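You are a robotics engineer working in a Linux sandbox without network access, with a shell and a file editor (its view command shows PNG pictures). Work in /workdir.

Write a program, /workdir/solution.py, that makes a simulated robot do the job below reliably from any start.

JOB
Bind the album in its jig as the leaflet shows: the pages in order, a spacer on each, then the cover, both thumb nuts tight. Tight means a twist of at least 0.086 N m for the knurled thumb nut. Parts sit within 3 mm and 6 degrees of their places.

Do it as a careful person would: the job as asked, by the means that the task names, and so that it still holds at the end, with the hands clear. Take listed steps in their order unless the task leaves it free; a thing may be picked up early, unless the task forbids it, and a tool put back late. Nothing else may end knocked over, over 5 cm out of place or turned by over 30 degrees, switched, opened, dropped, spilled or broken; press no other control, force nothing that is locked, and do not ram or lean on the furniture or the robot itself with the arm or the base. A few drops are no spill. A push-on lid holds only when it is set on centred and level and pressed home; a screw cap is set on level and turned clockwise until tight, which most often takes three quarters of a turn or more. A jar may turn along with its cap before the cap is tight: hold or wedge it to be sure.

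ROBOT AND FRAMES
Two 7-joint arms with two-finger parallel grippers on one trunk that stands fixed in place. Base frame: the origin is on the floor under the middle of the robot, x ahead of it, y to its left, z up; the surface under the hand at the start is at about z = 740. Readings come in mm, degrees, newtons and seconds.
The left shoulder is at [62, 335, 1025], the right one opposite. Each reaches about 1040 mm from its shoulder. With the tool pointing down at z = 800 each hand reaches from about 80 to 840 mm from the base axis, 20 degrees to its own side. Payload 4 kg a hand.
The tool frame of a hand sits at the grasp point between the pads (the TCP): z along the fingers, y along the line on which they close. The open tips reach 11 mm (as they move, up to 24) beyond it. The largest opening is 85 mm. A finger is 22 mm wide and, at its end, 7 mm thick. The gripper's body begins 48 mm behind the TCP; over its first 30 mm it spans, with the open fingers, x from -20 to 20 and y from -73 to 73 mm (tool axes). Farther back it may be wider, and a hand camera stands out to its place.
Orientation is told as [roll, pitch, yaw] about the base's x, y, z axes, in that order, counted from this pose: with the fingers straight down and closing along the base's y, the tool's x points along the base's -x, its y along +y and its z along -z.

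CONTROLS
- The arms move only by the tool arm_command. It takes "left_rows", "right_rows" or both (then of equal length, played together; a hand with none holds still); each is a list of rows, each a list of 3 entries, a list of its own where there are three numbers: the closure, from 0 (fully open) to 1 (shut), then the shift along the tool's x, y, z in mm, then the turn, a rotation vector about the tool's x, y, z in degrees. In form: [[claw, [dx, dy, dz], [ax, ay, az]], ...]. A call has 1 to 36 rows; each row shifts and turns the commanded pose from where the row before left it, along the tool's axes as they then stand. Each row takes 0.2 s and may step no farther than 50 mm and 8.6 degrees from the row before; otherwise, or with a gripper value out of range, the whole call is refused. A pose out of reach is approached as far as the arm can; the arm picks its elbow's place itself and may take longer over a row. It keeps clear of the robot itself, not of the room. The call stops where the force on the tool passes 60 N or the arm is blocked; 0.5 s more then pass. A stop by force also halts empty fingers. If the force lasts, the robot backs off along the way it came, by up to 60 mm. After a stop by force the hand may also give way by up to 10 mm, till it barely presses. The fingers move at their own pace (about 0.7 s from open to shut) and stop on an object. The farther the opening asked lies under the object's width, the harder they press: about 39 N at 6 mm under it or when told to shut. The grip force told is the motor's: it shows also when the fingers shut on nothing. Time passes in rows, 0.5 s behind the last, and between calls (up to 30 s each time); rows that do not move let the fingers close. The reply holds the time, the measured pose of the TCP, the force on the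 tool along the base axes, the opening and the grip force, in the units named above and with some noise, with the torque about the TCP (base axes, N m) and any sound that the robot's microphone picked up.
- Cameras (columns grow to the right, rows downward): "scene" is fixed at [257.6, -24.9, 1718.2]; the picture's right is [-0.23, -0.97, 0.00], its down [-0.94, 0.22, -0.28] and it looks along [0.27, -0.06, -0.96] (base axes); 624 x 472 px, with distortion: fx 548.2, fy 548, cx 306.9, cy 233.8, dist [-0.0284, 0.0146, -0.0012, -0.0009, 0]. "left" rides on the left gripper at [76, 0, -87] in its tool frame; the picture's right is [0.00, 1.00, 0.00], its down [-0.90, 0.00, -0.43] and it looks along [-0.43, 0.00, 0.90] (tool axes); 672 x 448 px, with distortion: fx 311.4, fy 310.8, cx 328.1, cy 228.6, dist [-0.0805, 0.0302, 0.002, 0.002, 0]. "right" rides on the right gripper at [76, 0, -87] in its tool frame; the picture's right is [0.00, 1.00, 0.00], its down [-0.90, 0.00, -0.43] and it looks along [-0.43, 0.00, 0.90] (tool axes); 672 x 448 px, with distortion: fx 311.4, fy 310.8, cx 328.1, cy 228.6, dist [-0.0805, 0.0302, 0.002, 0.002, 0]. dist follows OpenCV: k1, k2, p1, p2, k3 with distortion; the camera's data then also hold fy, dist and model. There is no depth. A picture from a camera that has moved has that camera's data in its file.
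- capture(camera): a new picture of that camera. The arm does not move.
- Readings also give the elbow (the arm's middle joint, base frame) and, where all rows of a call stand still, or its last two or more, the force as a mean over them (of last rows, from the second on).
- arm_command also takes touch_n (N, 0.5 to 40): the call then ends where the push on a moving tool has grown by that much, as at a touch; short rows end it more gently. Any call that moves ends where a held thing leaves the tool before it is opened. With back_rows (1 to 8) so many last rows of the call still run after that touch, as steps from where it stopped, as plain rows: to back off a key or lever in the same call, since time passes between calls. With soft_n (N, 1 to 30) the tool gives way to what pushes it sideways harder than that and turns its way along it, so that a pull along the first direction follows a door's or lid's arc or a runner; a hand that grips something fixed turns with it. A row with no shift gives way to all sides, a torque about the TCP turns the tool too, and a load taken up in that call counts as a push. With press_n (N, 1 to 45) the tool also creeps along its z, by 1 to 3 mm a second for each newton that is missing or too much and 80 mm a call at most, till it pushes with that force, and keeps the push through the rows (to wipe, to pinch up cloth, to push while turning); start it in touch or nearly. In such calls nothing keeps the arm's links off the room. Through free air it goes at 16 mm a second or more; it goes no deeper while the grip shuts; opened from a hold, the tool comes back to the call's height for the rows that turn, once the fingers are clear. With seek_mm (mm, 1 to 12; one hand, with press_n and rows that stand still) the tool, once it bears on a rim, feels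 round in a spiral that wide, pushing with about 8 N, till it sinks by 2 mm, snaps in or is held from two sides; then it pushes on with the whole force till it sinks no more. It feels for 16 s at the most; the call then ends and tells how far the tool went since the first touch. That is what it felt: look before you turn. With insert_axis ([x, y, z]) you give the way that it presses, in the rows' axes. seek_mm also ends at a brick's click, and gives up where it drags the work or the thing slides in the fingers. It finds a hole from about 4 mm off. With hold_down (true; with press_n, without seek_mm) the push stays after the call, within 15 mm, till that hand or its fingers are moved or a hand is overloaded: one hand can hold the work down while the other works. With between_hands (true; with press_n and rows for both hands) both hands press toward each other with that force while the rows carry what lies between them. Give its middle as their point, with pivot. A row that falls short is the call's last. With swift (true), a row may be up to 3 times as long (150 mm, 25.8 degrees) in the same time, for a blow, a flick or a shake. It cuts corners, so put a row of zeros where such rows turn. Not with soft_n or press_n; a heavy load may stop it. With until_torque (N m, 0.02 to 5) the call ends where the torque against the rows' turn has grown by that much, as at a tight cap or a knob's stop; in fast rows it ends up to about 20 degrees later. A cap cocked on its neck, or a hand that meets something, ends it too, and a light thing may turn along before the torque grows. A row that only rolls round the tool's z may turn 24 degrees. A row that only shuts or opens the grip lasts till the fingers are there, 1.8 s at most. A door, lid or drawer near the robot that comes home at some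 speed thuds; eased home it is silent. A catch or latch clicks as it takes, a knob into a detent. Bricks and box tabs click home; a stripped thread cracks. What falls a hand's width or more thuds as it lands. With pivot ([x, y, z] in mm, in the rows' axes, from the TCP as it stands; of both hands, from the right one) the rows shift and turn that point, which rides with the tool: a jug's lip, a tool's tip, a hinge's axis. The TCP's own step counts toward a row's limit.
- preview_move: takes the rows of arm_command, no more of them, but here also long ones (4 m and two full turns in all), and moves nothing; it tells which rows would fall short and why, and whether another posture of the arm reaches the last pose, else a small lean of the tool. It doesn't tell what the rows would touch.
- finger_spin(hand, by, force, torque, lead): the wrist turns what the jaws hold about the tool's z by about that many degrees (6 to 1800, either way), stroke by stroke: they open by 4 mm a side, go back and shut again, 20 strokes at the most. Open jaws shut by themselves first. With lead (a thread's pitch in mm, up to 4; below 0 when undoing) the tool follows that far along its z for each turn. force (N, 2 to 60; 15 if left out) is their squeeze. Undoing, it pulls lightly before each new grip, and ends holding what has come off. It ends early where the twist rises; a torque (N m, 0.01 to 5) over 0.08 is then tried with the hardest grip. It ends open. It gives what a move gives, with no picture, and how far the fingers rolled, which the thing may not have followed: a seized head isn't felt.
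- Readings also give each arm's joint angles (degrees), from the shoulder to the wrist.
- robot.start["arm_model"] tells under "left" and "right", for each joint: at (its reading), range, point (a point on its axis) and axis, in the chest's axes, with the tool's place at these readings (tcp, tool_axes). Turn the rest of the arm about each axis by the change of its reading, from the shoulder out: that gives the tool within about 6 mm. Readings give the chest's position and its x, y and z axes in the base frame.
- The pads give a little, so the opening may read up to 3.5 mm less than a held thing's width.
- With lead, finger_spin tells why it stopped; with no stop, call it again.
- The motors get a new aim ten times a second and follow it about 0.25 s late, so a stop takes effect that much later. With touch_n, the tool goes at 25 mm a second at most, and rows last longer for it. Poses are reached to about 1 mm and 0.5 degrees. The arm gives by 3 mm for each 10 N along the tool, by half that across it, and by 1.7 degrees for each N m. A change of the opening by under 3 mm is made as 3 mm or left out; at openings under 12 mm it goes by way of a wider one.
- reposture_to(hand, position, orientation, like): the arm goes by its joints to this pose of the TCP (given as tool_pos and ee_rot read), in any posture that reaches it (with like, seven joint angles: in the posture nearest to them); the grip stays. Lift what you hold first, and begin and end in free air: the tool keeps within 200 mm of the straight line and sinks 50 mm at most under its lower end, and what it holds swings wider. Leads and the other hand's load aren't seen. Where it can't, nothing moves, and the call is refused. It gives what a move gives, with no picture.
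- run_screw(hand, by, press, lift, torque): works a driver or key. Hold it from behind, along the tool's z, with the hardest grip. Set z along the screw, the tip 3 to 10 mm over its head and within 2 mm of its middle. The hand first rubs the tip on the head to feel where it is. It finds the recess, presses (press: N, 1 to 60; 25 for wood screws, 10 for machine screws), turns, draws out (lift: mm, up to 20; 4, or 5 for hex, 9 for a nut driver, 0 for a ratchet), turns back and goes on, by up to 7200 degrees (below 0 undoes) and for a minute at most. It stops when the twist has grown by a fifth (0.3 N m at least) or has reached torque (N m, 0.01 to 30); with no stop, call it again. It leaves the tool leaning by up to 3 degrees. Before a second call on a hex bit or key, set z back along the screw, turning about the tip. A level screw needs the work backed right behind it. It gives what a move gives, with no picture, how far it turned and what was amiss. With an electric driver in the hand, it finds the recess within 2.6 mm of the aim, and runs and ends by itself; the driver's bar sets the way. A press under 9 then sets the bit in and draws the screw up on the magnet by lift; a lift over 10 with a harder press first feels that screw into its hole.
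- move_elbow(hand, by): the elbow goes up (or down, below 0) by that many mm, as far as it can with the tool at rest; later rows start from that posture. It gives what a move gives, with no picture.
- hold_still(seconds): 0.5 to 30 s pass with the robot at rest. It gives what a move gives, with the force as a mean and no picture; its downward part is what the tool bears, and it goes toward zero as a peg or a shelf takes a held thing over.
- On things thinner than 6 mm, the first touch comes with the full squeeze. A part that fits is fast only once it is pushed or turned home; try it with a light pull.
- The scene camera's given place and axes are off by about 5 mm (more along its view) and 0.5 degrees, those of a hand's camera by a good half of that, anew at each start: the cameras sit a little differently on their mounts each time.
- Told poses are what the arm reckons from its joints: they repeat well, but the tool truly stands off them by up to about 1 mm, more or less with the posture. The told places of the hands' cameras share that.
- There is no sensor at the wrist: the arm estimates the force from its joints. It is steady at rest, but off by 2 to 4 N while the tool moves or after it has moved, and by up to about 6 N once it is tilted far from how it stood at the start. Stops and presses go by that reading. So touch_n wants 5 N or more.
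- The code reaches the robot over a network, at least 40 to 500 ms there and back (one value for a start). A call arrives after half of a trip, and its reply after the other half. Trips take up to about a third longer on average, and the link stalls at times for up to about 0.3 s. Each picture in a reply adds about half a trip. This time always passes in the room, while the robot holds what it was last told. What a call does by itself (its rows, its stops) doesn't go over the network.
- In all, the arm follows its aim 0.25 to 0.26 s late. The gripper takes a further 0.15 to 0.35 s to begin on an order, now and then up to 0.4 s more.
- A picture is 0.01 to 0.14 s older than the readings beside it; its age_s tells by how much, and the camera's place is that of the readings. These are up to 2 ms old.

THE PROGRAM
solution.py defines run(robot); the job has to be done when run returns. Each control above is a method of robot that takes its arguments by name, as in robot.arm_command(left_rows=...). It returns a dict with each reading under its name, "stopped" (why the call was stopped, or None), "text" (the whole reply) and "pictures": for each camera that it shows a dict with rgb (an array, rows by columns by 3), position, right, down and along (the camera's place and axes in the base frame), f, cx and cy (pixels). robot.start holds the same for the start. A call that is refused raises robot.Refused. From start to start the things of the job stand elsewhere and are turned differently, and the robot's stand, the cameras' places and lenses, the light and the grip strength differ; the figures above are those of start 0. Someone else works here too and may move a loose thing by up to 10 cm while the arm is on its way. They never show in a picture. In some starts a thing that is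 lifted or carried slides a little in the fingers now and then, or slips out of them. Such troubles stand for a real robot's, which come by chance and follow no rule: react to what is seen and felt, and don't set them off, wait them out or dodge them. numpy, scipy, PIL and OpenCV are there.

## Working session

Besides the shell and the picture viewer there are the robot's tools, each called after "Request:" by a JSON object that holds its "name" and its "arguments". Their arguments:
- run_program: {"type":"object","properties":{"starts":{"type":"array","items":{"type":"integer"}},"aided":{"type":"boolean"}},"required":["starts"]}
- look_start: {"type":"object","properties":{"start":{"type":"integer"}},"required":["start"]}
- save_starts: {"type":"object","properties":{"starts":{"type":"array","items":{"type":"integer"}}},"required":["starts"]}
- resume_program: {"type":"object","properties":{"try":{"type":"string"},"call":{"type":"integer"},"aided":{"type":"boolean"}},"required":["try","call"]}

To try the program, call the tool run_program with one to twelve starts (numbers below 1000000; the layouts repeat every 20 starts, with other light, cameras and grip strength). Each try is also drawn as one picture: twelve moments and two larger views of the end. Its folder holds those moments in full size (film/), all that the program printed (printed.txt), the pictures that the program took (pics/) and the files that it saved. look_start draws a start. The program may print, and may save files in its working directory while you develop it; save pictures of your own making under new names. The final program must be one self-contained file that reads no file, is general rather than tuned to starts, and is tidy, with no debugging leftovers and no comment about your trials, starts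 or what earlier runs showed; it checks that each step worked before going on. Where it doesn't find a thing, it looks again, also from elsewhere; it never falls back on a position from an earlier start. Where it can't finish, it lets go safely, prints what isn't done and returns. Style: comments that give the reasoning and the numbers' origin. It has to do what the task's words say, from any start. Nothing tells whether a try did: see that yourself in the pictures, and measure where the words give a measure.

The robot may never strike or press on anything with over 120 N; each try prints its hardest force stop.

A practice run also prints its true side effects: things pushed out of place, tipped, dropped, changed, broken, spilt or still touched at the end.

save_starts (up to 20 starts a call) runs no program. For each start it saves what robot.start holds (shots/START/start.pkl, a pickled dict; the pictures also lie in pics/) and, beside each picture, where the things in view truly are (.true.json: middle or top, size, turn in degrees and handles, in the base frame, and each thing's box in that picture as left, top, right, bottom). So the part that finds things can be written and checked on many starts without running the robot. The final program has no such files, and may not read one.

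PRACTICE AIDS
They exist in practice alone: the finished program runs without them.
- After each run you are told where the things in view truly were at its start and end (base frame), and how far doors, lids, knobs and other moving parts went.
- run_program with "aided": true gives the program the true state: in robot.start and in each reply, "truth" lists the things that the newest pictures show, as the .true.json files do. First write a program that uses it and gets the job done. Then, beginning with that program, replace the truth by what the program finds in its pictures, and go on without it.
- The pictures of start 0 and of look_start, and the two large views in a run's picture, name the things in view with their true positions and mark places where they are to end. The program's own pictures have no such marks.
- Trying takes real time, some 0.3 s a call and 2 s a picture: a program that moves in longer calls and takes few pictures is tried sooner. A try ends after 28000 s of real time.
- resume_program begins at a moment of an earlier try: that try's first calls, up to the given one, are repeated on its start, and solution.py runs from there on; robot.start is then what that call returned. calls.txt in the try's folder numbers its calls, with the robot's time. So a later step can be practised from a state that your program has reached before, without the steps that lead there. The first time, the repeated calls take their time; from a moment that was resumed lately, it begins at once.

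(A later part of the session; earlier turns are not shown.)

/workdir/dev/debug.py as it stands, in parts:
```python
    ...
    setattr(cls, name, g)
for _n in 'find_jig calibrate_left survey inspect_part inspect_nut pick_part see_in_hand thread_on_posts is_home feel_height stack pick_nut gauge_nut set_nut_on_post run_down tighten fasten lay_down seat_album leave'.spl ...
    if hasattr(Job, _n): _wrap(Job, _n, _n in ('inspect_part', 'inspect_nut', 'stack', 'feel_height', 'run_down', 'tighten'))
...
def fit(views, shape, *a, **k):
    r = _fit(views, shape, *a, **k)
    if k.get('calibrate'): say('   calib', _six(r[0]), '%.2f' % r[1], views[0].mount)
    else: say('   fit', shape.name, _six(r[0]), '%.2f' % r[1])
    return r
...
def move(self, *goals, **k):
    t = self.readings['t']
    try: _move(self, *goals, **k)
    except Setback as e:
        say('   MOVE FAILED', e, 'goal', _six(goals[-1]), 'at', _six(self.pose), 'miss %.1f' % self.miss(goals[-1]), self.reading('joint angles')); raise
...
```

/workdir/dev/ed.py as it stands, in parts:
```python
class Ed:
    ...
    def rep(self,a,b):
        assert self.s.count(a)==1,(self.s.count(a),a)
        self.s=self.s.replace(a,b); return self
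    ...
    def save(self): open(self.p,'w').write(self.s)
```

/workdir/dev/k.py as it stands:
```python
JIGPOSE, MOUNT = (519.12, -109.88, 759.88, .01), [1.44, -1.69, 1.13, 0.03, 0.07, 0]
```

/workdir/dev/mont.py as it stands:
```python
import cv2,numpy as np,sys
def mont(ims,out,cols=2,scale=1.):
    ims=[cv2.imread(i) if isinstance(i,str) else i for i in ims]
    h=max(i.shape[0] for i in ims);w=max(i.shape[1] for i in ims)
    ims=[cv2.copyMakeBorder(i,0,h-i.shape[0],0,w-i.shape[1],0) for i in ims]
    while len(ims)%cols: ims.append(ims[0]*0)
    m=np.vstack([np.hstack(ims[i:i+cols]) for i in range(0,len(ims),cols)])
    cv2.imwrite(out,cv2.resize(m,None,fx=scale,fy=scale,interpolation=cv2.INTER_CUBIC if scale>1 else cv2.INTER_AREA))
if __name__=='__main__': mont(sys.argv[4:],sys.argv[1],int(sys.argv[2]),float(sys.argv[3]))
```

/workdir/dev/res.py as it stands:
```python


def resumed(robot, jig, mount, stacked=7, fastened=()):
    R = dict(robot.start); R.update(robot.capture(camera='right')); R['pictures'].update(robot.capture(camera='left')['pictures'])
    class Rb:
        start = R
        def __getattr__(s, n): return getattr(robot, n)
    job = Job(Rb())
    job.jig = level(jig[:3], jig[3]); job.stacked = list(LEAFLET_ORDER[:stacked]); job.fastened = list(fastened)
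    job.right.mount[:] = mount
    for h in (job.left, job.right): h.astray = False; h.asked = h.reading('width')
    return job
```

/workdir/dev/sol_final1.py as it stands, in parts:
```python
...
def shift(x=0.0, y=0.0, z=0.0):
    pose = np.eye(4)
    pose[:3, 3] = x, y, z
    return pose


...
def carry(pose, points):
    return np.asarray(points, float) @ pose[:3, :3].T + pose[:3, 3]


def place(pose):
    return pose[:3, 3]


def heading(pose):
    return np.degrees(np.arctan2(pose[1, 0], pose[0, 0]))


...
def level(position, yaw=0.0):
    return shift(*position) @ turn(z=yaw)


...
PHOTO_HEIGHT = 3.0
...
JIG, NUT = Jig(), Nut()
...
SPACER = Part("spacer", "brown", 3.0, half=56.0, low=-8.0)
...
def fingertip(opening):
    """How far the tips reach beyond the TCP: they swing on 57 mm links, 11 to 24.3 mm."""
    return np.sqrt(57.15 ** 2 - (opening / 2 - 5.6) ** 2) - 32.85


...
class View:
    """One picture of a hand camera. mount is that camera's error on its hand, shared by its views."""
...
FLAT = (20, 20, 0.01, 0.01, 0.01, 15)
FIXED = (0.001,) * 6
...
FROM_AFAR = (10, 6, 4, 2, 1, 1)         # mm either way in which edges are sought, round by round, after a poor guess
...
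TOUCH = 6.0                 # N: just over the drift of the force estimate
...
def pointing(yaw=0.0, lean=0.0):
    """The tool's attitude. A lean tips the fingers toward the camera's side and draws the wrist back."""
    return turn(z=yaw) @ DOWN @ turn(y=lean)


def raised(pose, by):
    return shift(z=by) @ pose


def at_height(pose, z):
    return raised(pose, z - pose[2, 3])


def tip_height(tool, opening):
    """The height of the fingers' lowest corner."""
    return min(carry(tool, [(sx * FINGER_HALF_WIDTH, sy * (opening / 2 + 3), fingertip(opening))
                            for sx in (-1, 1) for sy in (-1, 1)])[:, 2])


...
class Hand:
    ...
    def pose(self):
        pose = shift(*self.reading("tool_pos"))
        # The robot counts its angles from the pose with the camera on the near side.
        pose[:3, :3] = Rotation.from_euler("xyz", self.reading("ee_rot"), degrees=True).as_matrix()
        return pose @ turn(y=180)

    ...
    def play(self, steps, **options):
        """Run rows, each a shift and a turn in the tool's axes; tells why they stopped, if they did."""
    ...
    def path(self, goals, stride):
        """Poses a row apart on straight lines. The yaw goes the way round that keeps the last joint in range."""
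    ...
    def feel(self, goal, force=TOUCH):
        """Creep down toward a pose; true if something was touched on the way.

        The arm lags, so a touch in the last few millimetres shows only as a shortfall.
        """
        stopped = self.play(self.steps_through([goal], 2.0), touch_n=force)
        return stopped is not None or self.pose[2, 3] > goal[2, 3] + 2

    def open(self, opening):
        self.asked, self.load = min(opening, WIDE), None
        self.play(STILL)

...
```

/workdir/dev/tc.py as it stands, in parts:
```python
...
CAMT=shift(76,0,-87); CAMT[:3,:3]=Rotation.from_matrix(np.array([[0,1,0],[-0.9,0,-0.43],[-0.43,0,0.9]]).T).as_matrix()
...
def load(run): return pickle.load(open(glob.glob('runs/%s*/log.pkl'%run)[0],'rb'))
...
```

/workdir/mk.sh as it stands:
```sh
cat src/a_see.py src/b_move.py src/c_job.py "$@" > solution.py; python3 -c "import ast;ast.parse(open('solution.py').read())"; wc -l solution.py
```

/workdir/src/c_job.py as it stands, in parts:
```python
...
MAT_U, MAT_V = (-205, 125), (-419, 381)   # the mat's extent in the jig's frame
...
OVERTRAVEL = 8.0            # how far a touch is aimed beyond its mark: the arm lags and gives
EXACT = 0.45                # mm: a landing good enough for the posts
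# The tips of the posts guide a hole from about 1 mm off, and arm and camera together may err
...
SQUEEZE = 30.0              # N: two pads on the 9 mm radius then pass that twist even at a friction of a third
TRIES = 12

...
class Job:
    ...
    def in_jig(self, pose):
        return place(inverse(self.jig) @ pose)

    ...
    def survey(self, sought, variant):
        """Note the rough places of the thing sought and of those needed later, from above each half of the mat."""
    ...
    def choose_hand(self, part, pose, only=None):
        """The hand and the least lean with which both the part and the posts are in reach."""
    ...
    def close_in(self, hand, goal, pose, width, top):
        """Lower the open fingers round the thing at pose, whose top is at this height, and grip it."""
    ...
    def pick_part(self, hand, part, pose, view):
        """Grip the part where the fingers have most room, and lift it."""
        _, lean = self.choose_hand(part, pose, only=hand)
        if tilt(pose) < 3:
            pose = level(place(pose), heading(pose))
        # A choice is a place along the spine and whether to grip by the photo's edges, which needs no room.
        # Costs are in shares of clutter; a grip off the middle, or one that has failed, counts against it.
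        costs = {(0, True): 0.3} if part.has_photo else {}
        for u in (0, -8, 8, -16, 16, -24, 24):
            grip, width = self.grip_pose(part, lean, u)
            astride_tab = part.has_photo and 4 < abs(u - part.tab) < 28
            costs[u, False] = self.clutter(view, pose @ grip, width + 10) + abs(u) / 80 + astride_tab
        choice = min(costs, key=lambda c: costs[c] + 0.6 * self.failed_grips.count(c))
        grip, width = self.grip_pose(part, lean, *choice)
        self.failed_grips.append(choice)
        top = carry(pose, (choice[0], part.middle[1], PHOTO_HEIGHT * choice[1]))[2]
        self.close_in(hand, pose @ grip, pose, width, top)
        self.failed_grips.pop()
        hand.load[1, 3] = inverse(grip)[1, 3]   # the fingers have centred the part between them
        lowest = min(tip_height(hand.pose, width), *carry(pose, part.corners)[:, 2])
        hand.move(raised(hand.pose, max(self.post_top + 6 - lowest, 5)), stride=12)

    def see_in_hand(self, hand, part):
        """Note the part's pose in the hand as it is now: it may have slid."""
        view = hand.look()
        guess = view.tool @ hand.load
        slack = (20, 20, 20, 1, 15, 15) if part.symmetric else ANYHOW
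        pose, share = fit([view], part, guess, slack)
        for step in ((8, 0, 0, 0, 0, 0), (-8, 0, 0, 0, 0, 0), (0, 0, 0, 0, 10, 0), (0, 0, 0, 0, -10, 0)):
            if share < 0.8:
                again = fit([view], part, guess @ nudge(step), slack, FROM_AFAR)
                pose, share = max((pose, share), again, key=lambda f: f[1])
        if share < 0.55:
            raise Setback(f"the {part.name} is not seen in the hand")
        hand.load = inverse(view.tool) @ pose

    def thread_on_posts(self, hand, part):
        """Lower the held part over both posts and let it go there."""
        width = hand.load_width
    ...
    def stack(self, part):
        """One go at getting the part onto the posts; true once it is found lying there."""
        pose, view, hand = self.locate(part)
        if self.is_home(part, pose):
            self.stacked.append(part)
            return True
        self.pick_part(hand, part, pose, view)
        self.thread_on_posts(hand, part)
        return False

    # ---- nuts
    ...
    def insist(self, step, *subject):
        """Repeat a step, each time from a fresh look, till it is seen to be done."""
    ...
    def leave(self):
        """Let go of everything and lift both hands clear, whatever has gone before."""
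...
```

Request:
{"name": "run_program", "arguments": {"starts": [300,301,302,303,304,305,306,307,308,309,310,311], "aided": false}}

```text
start 300: the program ran to its end; ended at 792 s after 366 calls; force stops 0; side effects: none; picture: runs/038_start300/film.png
truly, at the start (base frame, mm): pink album page middle [520.0, -302.0, 760.0], turned -88.0 degrees; spacer strip middle [520.0, 117.0, 759.0], turned -90.0 degrees; green album page middle [520.0, 191.0, 760.0], turned -92.0 degrees; spacer strip middle [520.0, 270.0, 759.0], turned -90.0 degrees; yellow album page middle [520.0, 44.0, 760.0], turned -89.0 degrees; spacer strip middle [520.0, -378.0, 759.0], turned -90.0 degrees; front cover middle [520.0, -205.0, 759.0], turned -91.0 degrees; knurled thumb nut middle [380.0, 63.0, 754.0], turned 29.0 degrees; knurled thumb nut middle [434.0, -274.0, 754.0], turned 7.0 degrees; back cover middle [520.0, -80.0, 771.0], turned -90.0 degrees; album project board middle [480.0, -80.0, 750.0], turned -90.0 degrees; album leaflet middle [822.0, -41.0, 873.0], turned -82.0 degrees
truly, at the end (base frame, mm): pink album page middle [521.0, -84.0, 762.0], turned -89.0 degrees; spacer strip middle [520.0, -60.0, 763.0], turned -89.0 degrees; green album page middle [521.0, -83.0, 767.0], turned -89.0 degrees; yellow album page middle [521.0, -83.0, 772.0], turned -89.0 degrees; front cover middle [521.0, -80.0, 776.0], turned -90.0 degrees; knurled thumb nut middle [485.0, -61.0, 784.0], turned 137.0 degrees; knurled thumb nut middle [557.0, -60.0, 784.0], turned 121.0 degrees
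The album is bound.

start 301: the program ran to its end; ended at 884 s after 382 calls; force stops 0; side effects: none; picture: runs/038_start301/film.png
truly, at the start (base frame, mm): pink album page middle [470.0, -302.0, 760.0], turned -88.0 degrees; spacer strip middle [470.0, 117.0, 759.0], turned -90.0 degrees; green album page middle [470.0, 191.0, 760.0], turned -92.0 degrees; spacer strip middle [470.0, 270.0, 759.0], turned -90.0 degrees; yellow album page middle [470.0, 44.0, 760.0], turned -89.0 degrees; spacer strip middle [470.0, -378.0, 759.0], turned -90.0 degrees; front cover middle [470.0, -205.0, 759.0], turned -91.0 degrees; knurled thumb nut middle [351.0, -121.0, 754.0], turned 127.0 degrees; knurled thumb nut middle [384.0, -345.0, 754.0], turned -26.0 degrees; back cover middle [470.0, -80.0, 771.0], turned -90.0 degrees; album project board middle [430.0, -80.0, 750.0], turned -90.0 degrees; album leaflet middle [732.0, -90.0, 873.0], turned -94.0 degrees
truly, at the end (base frame, mm): pink album page middle [471.0, -83.0, 762.0], turned -89.0 degrees; spacer strip middle [470.0, -61.0, 763.0], turned -89.0 degrees; green album page middle [471.0, -83.0, 767.0], turned -89.0 degrees; yellow album page middle [471.0, -84.0, 772.0], turned -88.0 degrees; front cover middle [472.0, -80.0, 776.0], turned -89.0 degrees; knurled thumb nut middle [507.0, -60.0, 784.0], turned -155.0 degrees
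Trying again: the fingers do not hold it.
The album is bound.

start 302: the program ran to its end; ended at 827 s after 395 calls; force stops 0; side effects: none; picture: runs/038_start302/film.png
truly, at the start (base frame, mm): pink album page middle [620.0, -352.0, 760.0], turned -88.0 degrees; spacer strip middle [620.0, 67.0, 759.0], turned -90.0 degrees; green album page middle [620.0, 141.0, 760.0], turned -92.0 degrees; spacer strip middle [620.0, 220.0, 759.0], turned -90.0 degrees; yellow album page middle [620.0, -6.0, 760.0], turned -89.0 degrees; spacer strip middle [620.0, -428.0, 759.0], turned -90.0 degrees; front cover middle [620.0, -255.0, 759.0], turned -91.0 degrees; knurled thumb nut middle [461.0, -55.0, 754.0], turned -172.0 degrees; knurled thumb nut middle [688.0, -479.0, 754.0], turned 35.0 degrees; album project board middle [580.0, -130.0, 750.0], turned -90.0 degrees; back cover middle [620.0, -130.0, 771.0], turned -90.0 degrees
truly, at the end (base frame, mm): pink album page middle [621.0, -133.0, 762.0], turned -90.0 degrees; green album page middle [621.0, -133.0, 767.0], turned -89.0 degrees; spacer strip middle [621.0, -111.0, 773.0], turned -89.0 degrees; yellow album page middle [622.0, -133.0, 772.0], turned -89.0 degrees; front cover middle [622.0, -129.0, 776.0], turned -89.0 degrees; knurled thumb nut middle [585.0, -111.0, 784.0], turned -60.0 degrees; knurled thumb nut middle [657.0, -110.0, 784.0], turned 119.0 degrees
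Trying again: the fingers do not hold it.
The album is bound.

start 303: the program ran to its end; ended at 902 s after 385 calls; force stops 0; side effects: none; picture: runs/038_start303/film.png
truly, at the start (base frame, mm): pink album page middle [520.0, -352.0, 760.0], turned -88.0 degrees; spacer strip middle [520.0, 67.0, 759.0], turned -90.0 degrees; green album page middle [520.0, 141.0, 760.0], turned -92.0 degrees; spacer strip middle [520.0, 220.0, 759.0], turned -90.0 degrees; yellow album page middle [520.0, -6.0, 760.0], turned -89.0 degrees; spacer strip middle [520.0, -428.0, 759.0], turned -90.0 degrees; front cover middle [520.0, -255.0, 759.0], turned -91.0 degrees; knurled thumb nut middle [435.0, -356.0, 754.0], turned -171.0 degrees; knurled thumb nut middle [400.0, -427.0, 754.0], turned 98.0 degrees; back cover middle [520.0, -130.0, 771.0], turned -90.0 degrees; album project board middle [480.0, -130.0, 750.0], turned -90.0 degrees
truly, at the end (base frame, mm): pink album page middle [519.0, -134.0, 762.0], turned -90.0 degrees; spacer strip middle [520.0, -111.0, 763.0], turned -89.0 degrees; green album page middle [519.0, -135.0, 767.0], turned -89.0 degrees; yellow album page middle [520.0, -134.0, 772.0], turned -89.0 degrees; front cover middle [520.0, -131.0, 776.0], turned -90.0 degrees; knurled thumb nut middle [484.0, -111.0, 784.0], turned 12.0 degrees; knurled thumb nut middle [556.0, -111.0, 784.0], turned -149.0 degrees
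Trying again: the fingers do not hold it.
The album is bound.

start 304: the program ran to its end; ended at 910 s after 370 calls; force stops 0; side effects: none; picture: runs/038_start304/film.png
truly, at the start (base frame, mm): pink album page middle [520.0, -352.0, 760.0], turned -88.0 degrees; spacer strip middle [520.0, 67.0, 759.0], turned -90.0 degrees; green album page middle [520.0, 141.0, 760.0], turned -92.0 degrees; spacer strip middle [520.0, 220.0, 759.0], turned -90.0 degrees; yellow album page middle [520.0, -6.0, 760.0], turned -89.0 degrees; spacer strip middle [520.0, -428.0, 759.0], turned -90.0 degrees; front cover middle [520.0, -255.0, 759.0], turned -91.0 degrees; knurled thumb nut middle [358.0, -245.0, 754.0], turned -23.0 degrees; knurled thumb nut middle [335.0, -360.0, 754.0], turned -172.0 degrees; back cover middle [520.0, -130.0, 771.0], turned -90.0 degrees; album project board middle [480.0, -130.0, 750.0], turned -90.0 degrees
truly, at the end (base frame, mm): pink album page middle [520.0, -134.0, 762.0], turned -89.0 degrees; spacer strip middle [520.0, -111.0, 763.0], turned -89.0 degrees; green album page middle [521.0, -134.0, 767.0], turned -89.0 degrees; yellow album page middle [521.0, -134.0, 772.0], turned -88.0 degrees; front cover middle [521.0, -130.0, 776.0], turned -88.0 degrees; knurled thumb nut middle [556.0, -111.0, 784.0], turned 85.0 degrees; knurled thumb nut middle [484.0, -111.0, 784.0], turned -29.0 degrees
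Trying again: the fingers do not hold it.
The album is bound.

start 305: the program ran to its end; ended at 321 s after 172 calls; force stops 0; side effects: none; picture: runs/038_start305/film.png
truly, at the start (base frame, mm): pink album page middle [670.0, -402.0, 760.0], turned -88.0 degrees; spacer strip middle [670.0, 17.0, 759.0], turned -90.0 degrees; green album page middle [670.0, 91.0, 760.0], turned -92.0 degrees; spacer strip middle [670.0, 170.0, 759.0], turned -90.0 degrees; yellow album page middle [670.0, -56.0, 760.0], turned -89.0 degrees; spacer strip middle [670.0, -478.0, 759.0], turned -90.0 degrees; front cover middle [670.0, -305.0, 759.0], turned -91.0 degrees; knurled thumb nut middle [530.0, -264.0, 754.0], turned 6.0 degrees; knurled thumb nut middle [552.0, -69.0, 754.0], turned 53.0 degrees; album project board middle [630.0, -180.0, 750.0], turned -90.0 degrees; back cover middle [670.0, -180.0, 771.0], turned -90.0 degrees
truly, at the end (base frame, mm): pink album page middle [670.0, -184.0, 762.0], turned -91.0 degrees; spacer strip middle [671.0, -74.0, 761.0], turned -92.0 degrees; green album page middle [670.0, 91.0, 760.0], turned -92.0 degrees; spacer strip middle [670.0, 170.0, 759.0], turned -90.0 degrees; yellow album page middle [673.0, -46.0, 760.0], turned -92.0 degrees; spacer strip middle [670.0, -478.0, 759.0], turned -90.0 degrees; front cover middle [670.0, -305.0, 759.0], turned -91.0 degrees; knurled thumb nut middle [530.0, -264.0, 754.0], turned 6.0 degrees; knurled thumb nut middle [552.0, -69.0, 754.0], turned 53.0 degrees
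Trying again: the fingers do not hold it.
Trying again: the fingers do not hold it.
Trying again: the fingers do not hold it.
Trying again: the fingers do not hold it.
Trying again: the fingers do not hold it.
Trying again: the fingers do not hold it.
Trying again: the fingers do not hold it.
Trying again: the fingers do not hold it.
Trying again: the fingers do not hold it.
Trying again: the fingers do not hold it.
Trying again: the fingers do not hold it.
Trying again: the fingers do not hold it.
Stopped, as a step failed too often. Not done: spacer, green page, spacer, yellow page, spacer, cover, thumb nut, thumb nut.

start 306: the program ran to its end; ended at 850 s after 372 calls; force stops 0; side effects: none; picture: runs/038_start306/film.png
truly, at the start (base frame, mm): pink album page middle [670.0, -302.0, 760.0], turned -88.0 degrees; spacer strip middle [670.0, 117.0, 759.0], turned -90.0 degrees; green album page middle [670.0, 191.0, 760.0], turned -92.0 degrees; spacer strip middle [670.0, 270.0, 759.0], turned -90.0 degrees; yellow album page middle [670.0, 44.0, 760.0], turned -89.0 degrees; spacer strip middle [670.0, -378.0, 759.0], turned -90.0 degrees; front cover middle [670.0, -205.0, 759.0], turned -91.0 degrees; knurled thumb nut middle [583.0, 78.0, 754.0], turned -156.0 degrees; knurled thumb nut middle [501.0, -237.0, 754.0], turned -41.0 degrees; album project board middle [630.0, -80.0, 750.0], turned -90.0 degrees; back cover middle [670.0, -80.0, 771.0], turned -90.0 degrees
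truly, at the end (base frame, mm): pink album page middle [670.0, -84.0, 762.0], turned -89.0 degrees; green album page middle [670.0, -85.0, 767.0], turned -89.0 degrees; spacer strip middle [670.0, -61.0, 773.0], turned -88.0 degrees; yellow album page middle [670.0, -84.0, 772.0], turned -88.0 degrees; front cover middle [670.0, -80.0, 776.0], turned -89.0 degrees; knurled thumb nut middle [706.0, -60.0, 784.0], turned -51.0 degrees; knurled thumb nut middle [634.0, -61.0, 784.0], turned 70.0 degrees
The album is bound.

start 307: the program ran to its end; ended at 989 s after 433 calls; force stops 0; side effects: none; picture: runs/038_start307/film.png
truly, at the start (base frame, mm): pink album page middle [520.0, -352.0, 760.0], turned -88.0 degrees; spacer strip middle [520.0, 67.0, 759.0], turned -90.0 degrees; green album page middle [520.0, 141.0, 760.0], turned -92.0 degrees; spacer strip middle [520.0, 220.0, 759.0], turned -90.0 degrees; yellow album page middle [520.0, -6.0, 760.0], turned -89.0 degrees; spacer strip middle [520.0, -428.0, 759.0], turned -90.0 degrees; front cover middle [520.0, -255.0, 759.0], turned -91.0 degrees; knurled thumb nut middle [396.0, -187.0, 754.0], turned 61.0 degrees; knurled thumb nut middle [330.0, -267.0, 754.0], turned -122.0 degrees; back cover middle [520.0, -130.0, 771.0], turned -90.0 degrees; album project board middle [480.0, -130.0, 750.0], turned -90.0 degrees
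truly, at the end (base frame, mm): pink album page middle [520.0, -133.0, 762.0], turned -89.0 degrees; spacer strip middle [520.0, -110.0, 763.0], turned -89.0 degrees; green album page middle [521.0, -134.0, 767.0], turned -88.0 degrees; yellow album page middle [521.0, -134.0, 772.0], turned -88.0 degrees; front cover middle [521.0, -130.0, 776.0], turned -89.0 degrees; knurled thumb nut middle [556.0, -110.0, 784.0], turned 143.0 degrees; knurled thumb nut middle [484.0, -111.0, 784.0], turned -89.0 degrees
Trying again: the fingers do not hold it.
Trying again: the fingers do not hold it.
The album is bound.

start 308: the program ran to its end; ended at 938 s after 379 calls; force stops 0; side effects: none; picture: runs/038_start308/film.png
truly, at the start (base frame, mm): pink album page middle [670.0, -302.0, 760.0], turned -88.0 degrees; spacer strip middle [670.0, 117.0, 759.0], turned -90.0 degrees; green album page middle [670.0, 191.0, 760.0], turned -92.0 degrees; spacer strip middle [670.0, 270.0, 759.0], turned -90.0 degrees; yellow album page middle [670.0, 44.0, 760.0], turned -89.0 degrees; spacer strip middle [670.0, -378.0, 759.0], turned -90.0 degrees; front cover middle [670.0, -205.0, 759.0], turned -91.0 degrees; knurled thumb nut middle [546.0, -144.0, 754.0], turned -8.0 degrees; knurled thumb nut middle [517.0, -42.0, 754.0], turned -128.0 degrees; album project board middle [630.0, -80.0, 750.0], turned -90.0 degrees; back cover middle [670.0, -80.0, 771.0], turned -90.0 degrees
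truly, at the end (base frame, mm): pink album page middle [671.0, -84.0, 762.0], turned -90.0 degrees; spacer strip middle [671.0, -61.0, 763.0], turned -90.0 degrees; green album page middle [671.0, -84.0, 767.0], turned -89.0 degrees; spacer strip middle [671.0, -61.0, 773.0], turned -89.0 degrees; yellow album page middle [671.0, -85.0, 772.0], turned -89.0 degrees; spacer strip middle [671.0, -61.0, 768.0], turned -89.0 degrees; front cover middle [671.0, -81.0, 776.0], turned -89.0 degrees; knurled thumb nut middle [706.0, -61.0, 784.0], turned 99.0 degrees; knurled thumb nut middle [634.0, -61.0, 784.0], turned -19.0 degrees
The album is bound.

start 309: the program ran to its end; ended at 925 s after 434 calls; force stops 0; side effects: none; picture: runs/038_start309/film.png
truly, at the start (base frame, mm): pink album page middle [520.0, -352.0, 760.0], turned -88.0 degrees; spacer strip middle [520.0, 67.0, 759.0], turned -90.0 degrees; green album page middle [520.0, 141.0, 760.0], turned -92.0 degrees; spacer strip middle [520.0, 220.0, 759.0], turned -90.0 degrees; yellow album page middle [520.0, -6.0, 760.0], turned -89.0 degrees; spacer strip middle [520.0, -428.0, 759.0], turned -90.0 degrees; front cover middle [520.0, -255.0, 759.0], turned -91.0 degrees; knurled thumb nut middle [407.0, -436.0, 754.0], turned -164.0 degrees; knurled thumb nut middle [306.0, -225.0, 749.0], turned -86.0 degrees; back cover middle [520.0, -130.0, 771.0], turned -90.0 degrees; album project board middle [480.0, -130.0, 750.0], turned -90.0 degrees
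truly, at the end (base frame, mm): pink album page middle [520.0, -135.0, 762.0], turned -89.0 degrees; spacer strip middle [520.0, -111.0, 763.0], turned -89.0 degrees; green album page middle [520.0, -134.0, 767.0], turned -89.0 degrees; spacer strip middle [520.0, -111.0, 773.0], turned -89.0 degrees; yellow album page middle [520.0, -134.0, 772.0], turned -89.0 degrees; spacer strip middle [519.0, -111.0, 768.0], turned -90.0 degrees; front cover middle [521.0, -130.0, 776.0], turned -88.0 degrees; knurled thumb nut middle [484.0, -111.0, 784.0], turned -56.0 degrees; knurled thumb nut middle [556.0, -110.0, 784.0], turned 88.0 degrees
The album is bound.

start 310: the program ran to its end; ended at 970 s after 384 calls; force stops 0; side effects: none; picture: runs/038_start310/film.png
truly, at the start (base frame, mm): pink album page middle [520.0, -302.0, 760.0], turned -88.0 degrees; spacer strip middle [520.0, 117.0, 759.0], turned -90.0 degrees; green album page middle [520.0, 191.0, 760.0], turned -92.0 degrees; spacer strip middle [520.0, 270.0, 759.0], turned -90.0 degrees; yellow album page middle [520.0, 44.0, 760.0], turned -89.0 degrees; spacer strip middle [520.0, -378.0, 759.0], turned -90.0 degrees; front cover middle [520.0, -205.0, 759.0], turned -91.0 degrees; knurled thumb nut middle [344.0, -96.0, 754.0], turned -141.0 degrees; knurled thumb nut middle [414.0, -8.0, 754.0], turned 83.0 degrees; back cover middle [520.0, -80.0, 771.0], turned -90.0 degrees; album project board middle [480.0, -80.0, 750.0], turned -90.0 degrees; album leaflet middle [803.0, -82.0, 873.0], turned -91.0 degrees
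truly, at the end (base frame, mm): pink album page middle [520.0, -84.0, 762.0], turned -90.0 degrees; spacer strip middle [520.0, -60.0, 763.0], turned -90.0 degrees; green album page middle [520.0, -83.0, 767.0], turned -90.0 degrees; yellow album page middle [520.0, -83.0, 772.0], turned -89.0 degrees; front cover middle [521.0, -80.0, 776.0], turned -89.0 degrees; knurled thumb nut middle [556.0, -60.0, 784.0], turned -34.0 degrees; knurled thumb nut middle [484.0, -61.0, 784.0], turned -167.0 degrees
Trying again: the fingers do not hold it.
The album is bound.

start 311: the program ran to its end; ended at 936 s after 384 calls; force stops 0; side effects: none; picture: runs/038_start311/film.png
truly, at the start (base frame, mm): pink album page middle [520.0, -402.0, 760.0], turned -88.0 degrees; spacer strip middle [520.0, 17.0, 759.0], turned -90.0 degrees; green album page middle [520.0, 91.0, 760.0], turned -92.0 degrees; spacer strip middle [520.0, 170.0, 759.0], turned -90.0 degrees; yellow album page middle [520.0, -56.0, 760.0], turned -89.0 degrees; spacer strip middle [520.0, -478.0, 759.0], turned -90.0 degrees; front cover middle [520.0, -305.0, 759.0], turned -91.0 degrees; knurled thumb nut middle [373.0, -47.0, 754.0], turned 152.0 degrees; knurled thumb nut middle [324.0, -408.0, 754.0], turned -24.0 degrees; album project board middle [480.0, -180.0, 750.0], turned -90.0 degrees; back cover middle [520.0, -180.0, 771.0], turned -90.0 degrees
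truly, at the end (base frame, mm): pink album page middle [521.0, -183.0, 762.0], turned -89.0 degrees; spacer strip middle [521.0, -160.0, 763.0], turned -89.0 degrees; green album page middle [521.0, -183.0, 767.0], turned -89.0 degrees; yellow album page middle [522.0, -183.0, 772.0], turned -89.0 degrees; front cover middle [521.0, -180.0, 776.0], turned -90.0 degrees; knurled thumb nut middle [485.0, -160.0, 784.0], turned -92.0 degrees; knurled thumb nut middle [557.0, -160.0, 784.0], turned 91.0 degrees
Trying again: the fingers do not hold it.
The album is bound.
```

```bash
cd /workdir; ls runs/038_start305/pics | tr '\n' ' '; cat runs/038_start305/calls.txt | awk '{printf "%s:%s:%s ", $1,$2,substr($4,1,3)}'; python3 - <<'E'
import sys,glob; sys.path.insert(0,'dev')
from mont import *
F=sorted(glob.glob('runs/038_start305/pics/*.png'))
ims=[]
for f in F[-16:]:
    im=cv2.imread(f); cv2.putText(im,f.split('/')[-1],(5,25),0,.9,(0,0,255),2); ims.append(im)
mont(ims,'pics/f305.png',4,.55)
E
```

```text
000_left.json 000_left.png 000_right.json 000_right.png 000_scene.json 000_scene.png 009_right.json 009_right.png 012_right.json 012_right.png 014_right.json 014_right.png 017_right.json 017_right.png 028_left.json 028_left.png 030_left.json 030_left.png 034_right.json 034_right.png 038_right.json 038_right.png 041_right.json 041_right.png 048_right.json 048_right.png 051_right.json 051_right.png 061_right.json 061_right.png 068_right.json 068_right.png 076_right.json 076_right.png 082_right.json 082_right.png 084_right.json 084_right.png 096_right.json 096_right.png 106_right.json 106_right.png 117_right.json 117_right.png 128_right.json 128_right.png 140_right.json 140_right.png 150_right.json 150_right.png 160_right.json 160_right.png 170_right.json 170_right.png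 181_right.json 181_right.png 192_right.json 192_right.png 1:3.0:arm 2:12.5:rep 3:14.1:arm 4:22.7:rep 5:24.8:arm 6:27.2:arm 7:27.6:cap 8:30.9:arm 9:31.3:cap 10:35.0:arm 11:35.4:cap 12:41.2:arm 13:41.5:cap 14:45.5:arm 15:47.2:arm 16:49.8:arm 17:51.8:arm 18:55.5:arm 19:56.9:arm 20:61.7:arm 21:62.0:cap 22:63.9:arm 23:64.2:cap 24:69.3:arm 25:71.7:arm 26:72.0:cap 27:78.4:arm 28:79.8:arm 29:80.2:cap 30:87.0:arm 31:87.3:cap 32:89.2:arm 33:91.2:arm 34:92.8:arm 35:94.5:arm 36:96.5:arm 37:96.8:cap 38:99.8:arm 39:100.1:cap 40:101.8:arm 41:103.2:arm 42:106.6:arm 43:108.2:arm 44:110.2:arm 45:111.6:arm 46:113.0:arm 47:113.2:cap 48:115.2:arm 49:116.9:arm 50:119.1:arm 51:120.9:arm 52:122.9:arm 53:123.1:cap 54:125.8:arm 55:127.5:arm 56:129.5:arm 57:131.5:arm 58:133.5:arm 59:133.8:cap 60:135.9:arm 61:137.5:arm 62:138.9:arm 63:141.0:arm 64:141.3:cap 65:143.6:arm 66:143.9:cap 67:146.6:arm 68:148.6:arm 69:150.9:arm 70:151.8:arm 71:153.6:arm 72:155.2:arm 73:157.0:arm 74:158.5:arm 75:160.6:arm 76:160.9:cap 77:162.9:arm 78:164.7:arm 79:166.9:arm 80:167.9:arm 81:169.7:arm 82:171.3:arm 83:173.1:arm 84:174.9:arm 85:175.2:cap 86:177.7:arm 87:179.5:arm 88:181.4:arm 89:182.4:arm 90:184.2:arm 91:185.7:arm 92:187.5:arm 93:189.4:arm 94:189.7:cap 95:191.6:arm 96:193.4:arm 97:195.2:arm 98:196.2:arm 99:198.0:arm 100:200.4:arm 101:202.2:arm 102:203.7:arm 103:205.5:arm 104:205.8:cap 105:208.4:arm 106:210.2:arm 107:212.2:arm 108:213.1:arm 109:215.1:arm 110:217.3:arm 111:219.1:arm 112:220.5:arm 113:222.4:arm 114:222.7:cap 115:224.7:arm 116:226.5:arm 117:228.7:arm 118:229.7:arm 119:231.6:arm 120:233.4:arm 121:235.2:arm 122:237.1:arm 123:237.3:cap 124:239.4:arm 125:241.3:arm 126:243.4:arm 127:244.4:arm 128:246.2:arm 129:247.7:arm 130:249.5:arm 131:251.4:arm 132:251.7:cap 133:254.2:arm 134:256.0:arm 135:258.3:arm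 136:259.3:arm 137:261.1:arm 138:262.7:arm 139:264.5:arm 140:266.3:arm 141:266.6:cap 142:268.8:arm 143:270.6:arm 144:272.8:arm 145:273.8:arm 146:275.6:arm 147:277.7:arm 148:279.4:arm 149:280.8:arm 150:282.7:arm 151:283.0:cap 152:285.1:arm 153:286.9:arm 154:289.0:arm 155:290.0:arm 156:292.0:arm 157:293.8:arm 158:295.6:arm 159:297.1:arm 160:298.9:arm 161:299.2:cap 162:301.5:arm 163:303.1:arm 164:305.1:arm 165:307.1:arm 166:308.7:arm 167:310.5:arm 168:311.7:arm 169:313.6:arm 170:315.2:arm 171:319.4:arm 172:320.8:arm 
```

View /workdir/pics/f305.png

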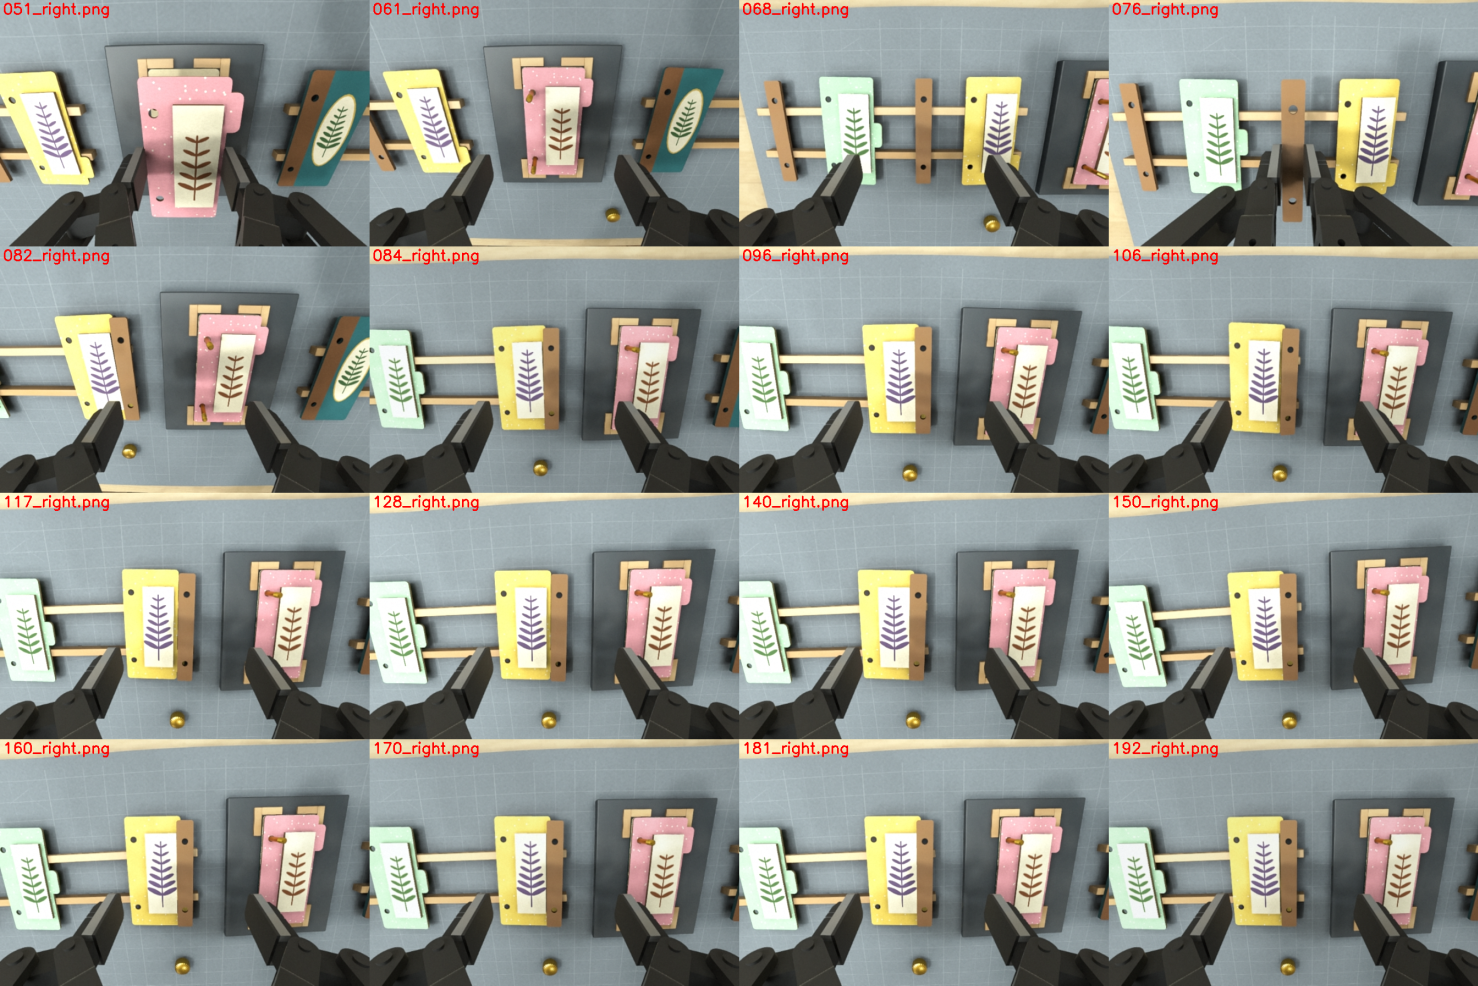

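```bash
cd /workdir && rm -rf dev/src_038 && cp -r src dev/src_038 && cat > dev/cal.py <<'E'
# offline calibration from a clean run's pictures
import sys; sys.path.insert(0,'dev')
from tc import *
from PIL import Image
d=glob.glob('runs/%s*'%sys.argv[1])[0]; x,y=map(float,sys.argv[2:4])
def pic(f):
    p=json.load(open(f[:-4]+'.json')); p['rgb']=np.array(Image.open(f).convert('RGB')); return p
R=sorted(glob.glob(d+'/pics/*right.png'))[2:5]; Lf=sorted(glob.glob(d+'/pics/*left.png'))[1:3]
m=np.zeros(6); ml=np.zeros(6)
J,s=fit([View(pic(f),CAMT,85,m) for f in R],JIG,level((x,y,759.8)),FLAT,FROM_AFAR,calibrate=True)
_,s2=fit([View(pic(f),CAMT,85,ml) for f in Lf],JIG,J,FIXED,FROM_AFAR,calibrate=True)
print('JIGPOSE, MOUNT, MOUNTL = %s, %s, %s  # %.2f %.2f'%([*place(J).round(2).tolist(),round(float(heading(J)),2)],m.round(2).tolist(),ml.round(2).tolist(),s,s2))
E
python3 dev/cal.py 038_start305 670 -161 | tee dev/k.py
cat > dev/p38.py <<'E'
import sys; sys.path.insert(0,'dev')
from ed import Ed
e=Ed('src/c_job.py')
e.rep('''EXACT = 0.45 ''','''DRAG = 35.0                 # brings the grip at u = -24 out past the end of a neighbour's photo
EXACT = 0.45 ''')
e.rep('TRIES = 12','TRIES = 20')
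e.rep('''        self.close_in(hand, pose @ grip, pose, width, top)
        self.failed_grips.pop()
''','''        self.close_in(hand, pose @ grip, pose, width, top)
''')
e.rep('''        hand.move(raised(hand.pose, max(self.post_top + 6 - lowest, 5)), stride=12)

''','''        hand.move(raised(hand.pose, max(self.post_top + 6 - lowest, 5)), stride=12)
        self.failed_grips.pop()

    def drag_clear(self, hand, part, pose):
        """With the shut fingers on top of it, draw a part out from whatever hems it in, toward the bare mat."""
        _, lean = self.choose_hand(part, pose, only=hand)
        top = carry(pose, part.middle + [0, 0, PHOTO_HEIGHT * part.has_photo])
        goal = level(top, heading(pose)) @ pointing(lean=lean) @ shift(z=-fingertip(0))
        goal = raised(goal, top[2] - tip_height(goal, 0))
        way = self.jig[:3, 0] * (-DRAG if self.in_jig(pose)[0] > MAT_U[0] / 2 else DRAG)
        self.failed_grips = [None]   # all grips are worth a new try, but with a lean
        hand.move(at_height(goal, hand.pose[2, 3]), opening=0.0)
        hand.move(raised(goal, 10), stride=15)
        if hand.feel(raised(goal, -OVERTRAVEL - 4)):
            hand.play([np.r_[hand.pose[:3, :3].T @ way / 10, 0, 0, 0]] * 10, press_n=TOUCH)
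            self.last_seen = shift(*way) @ pose

''')
e.rep('''        self.pick_part(hand, part, pose, view)
        self.thread_on_posts(hand, part)
        return False
''','''        if len(self.failed_grips) >= 3:
            self.drag_clear(hand, part, pose)
        else:
            self.pick_part(hand, part, pose, view)
            self.thread_on_posts(hand, part)
        return False
''')
e.save()
e=Ed('dev/debug.py'); e.rep("pick_part see_in_hand","pick_part drag_clear see_in_hand").save()
E
python3 dev/p38.py
cat > dev/e32.py <<'E'
def _run(robot):
    job = resumed(robot, JIGPOSE, MOUNT, 1); job.left.mount[:] = MOUNTL; job.felt_top = JIGPOSE[2] + 1.7
    job.survey(SPACER, 0)
    print([place(p).round() for p in job.sightings[SPACER]])
    job.insist(job.stack, SPACER)
    job.leave()
E
sh mk.sh dev/debug.py dev/res.py dev/k.py dev/e32.py
```

```text
JIGPOSE, MOUNT, MOUNTL = [670.1, -161.67, 759.8, -0.09], [-2.43, -0.3, 4.83, 0.11, -0.04, 0.02], [3.64, -3.23, -4.42, 0.13, 0.01, -0.18]  # 0.91 0.96
1472 solution.py
```

Request:
{"name": "resume_program", "arguments": {"try": "038_start305", "call": 66, "aided": true}}

```text
start 305: the program ran to its end; ended at 319 s after 101 calls; force stops 0; side effects: none; picture: runs/039_start305/film.png
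truly, at the start (base frame, mm): pink album page middle [670.0, -402.0, 760.0], turned -88.0 degrees; spacer strip middle [670.0, 17.0, 759.0], turned -90.0 degrees; green album page middle [670.0, 91.0, 760.0], turned -92.0 degrees; spacer strip middle [670.0, 170.0, 759.0], turned -90.0 degrees; yellow album page middle [670.0, -56.0, 760.0], turned -89.0 degrees; spacer strip middle [670.0, -478.0, 759.0], turned -90.0 degrees; front cover middle [670.0, -305.0, 759.0], turned -91.0 degrees; knurled thumb nut middle [530.0, -264.0, 754.0], turned 6.0 degrees; knurled thumb nut middle [552.0, -69.0, 754.0], turned 53.0 degrees; album project board middle [630.0, -180.0, 750.0], turned -90.0 degrees; back cover middle [670.0, -180.0, 771.0], turned -90.0 degrees
truly, at the end (base frame, mm): pink album page middle [669.0, -184.0, 762.0], turned -91.0 degrees; spacer strip middle [670.0, -161.0, 763.0], turned -90.0 degrees; green album page middle [670.0, 91.0, 760.0], turned -92.0 degrees; spacer strip middle [670.0, 170.0, 759.0], turned -90.0 degrees; yellow album page middle [668.0, -50.0, 760.0], turned -93.0 degrees; spacer strip middle [670.0, -478.0, 759.0], turned -90.0 degrees; front cover middle [670.0, -305.0, 759.0], turned -91.0 degrees; knurled thumb nut middle [530.0, -264.0, 754.0], turned 6.0 degrees; knurled thumb nut middle [552.0, -69.0, 754.0], turned 53.0 degrees
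[array([668., -87., 760.]), array([ 668., -480.,  760.]), array([668., 167., 760.])]
Trying again: the fingers do not hold it.
Trying again: the fingers do not hold it.
Trying again: the fingers do not hold it.
Trying again: the fingers do not hold it.
Trying again: the fingers do not hold it.
```

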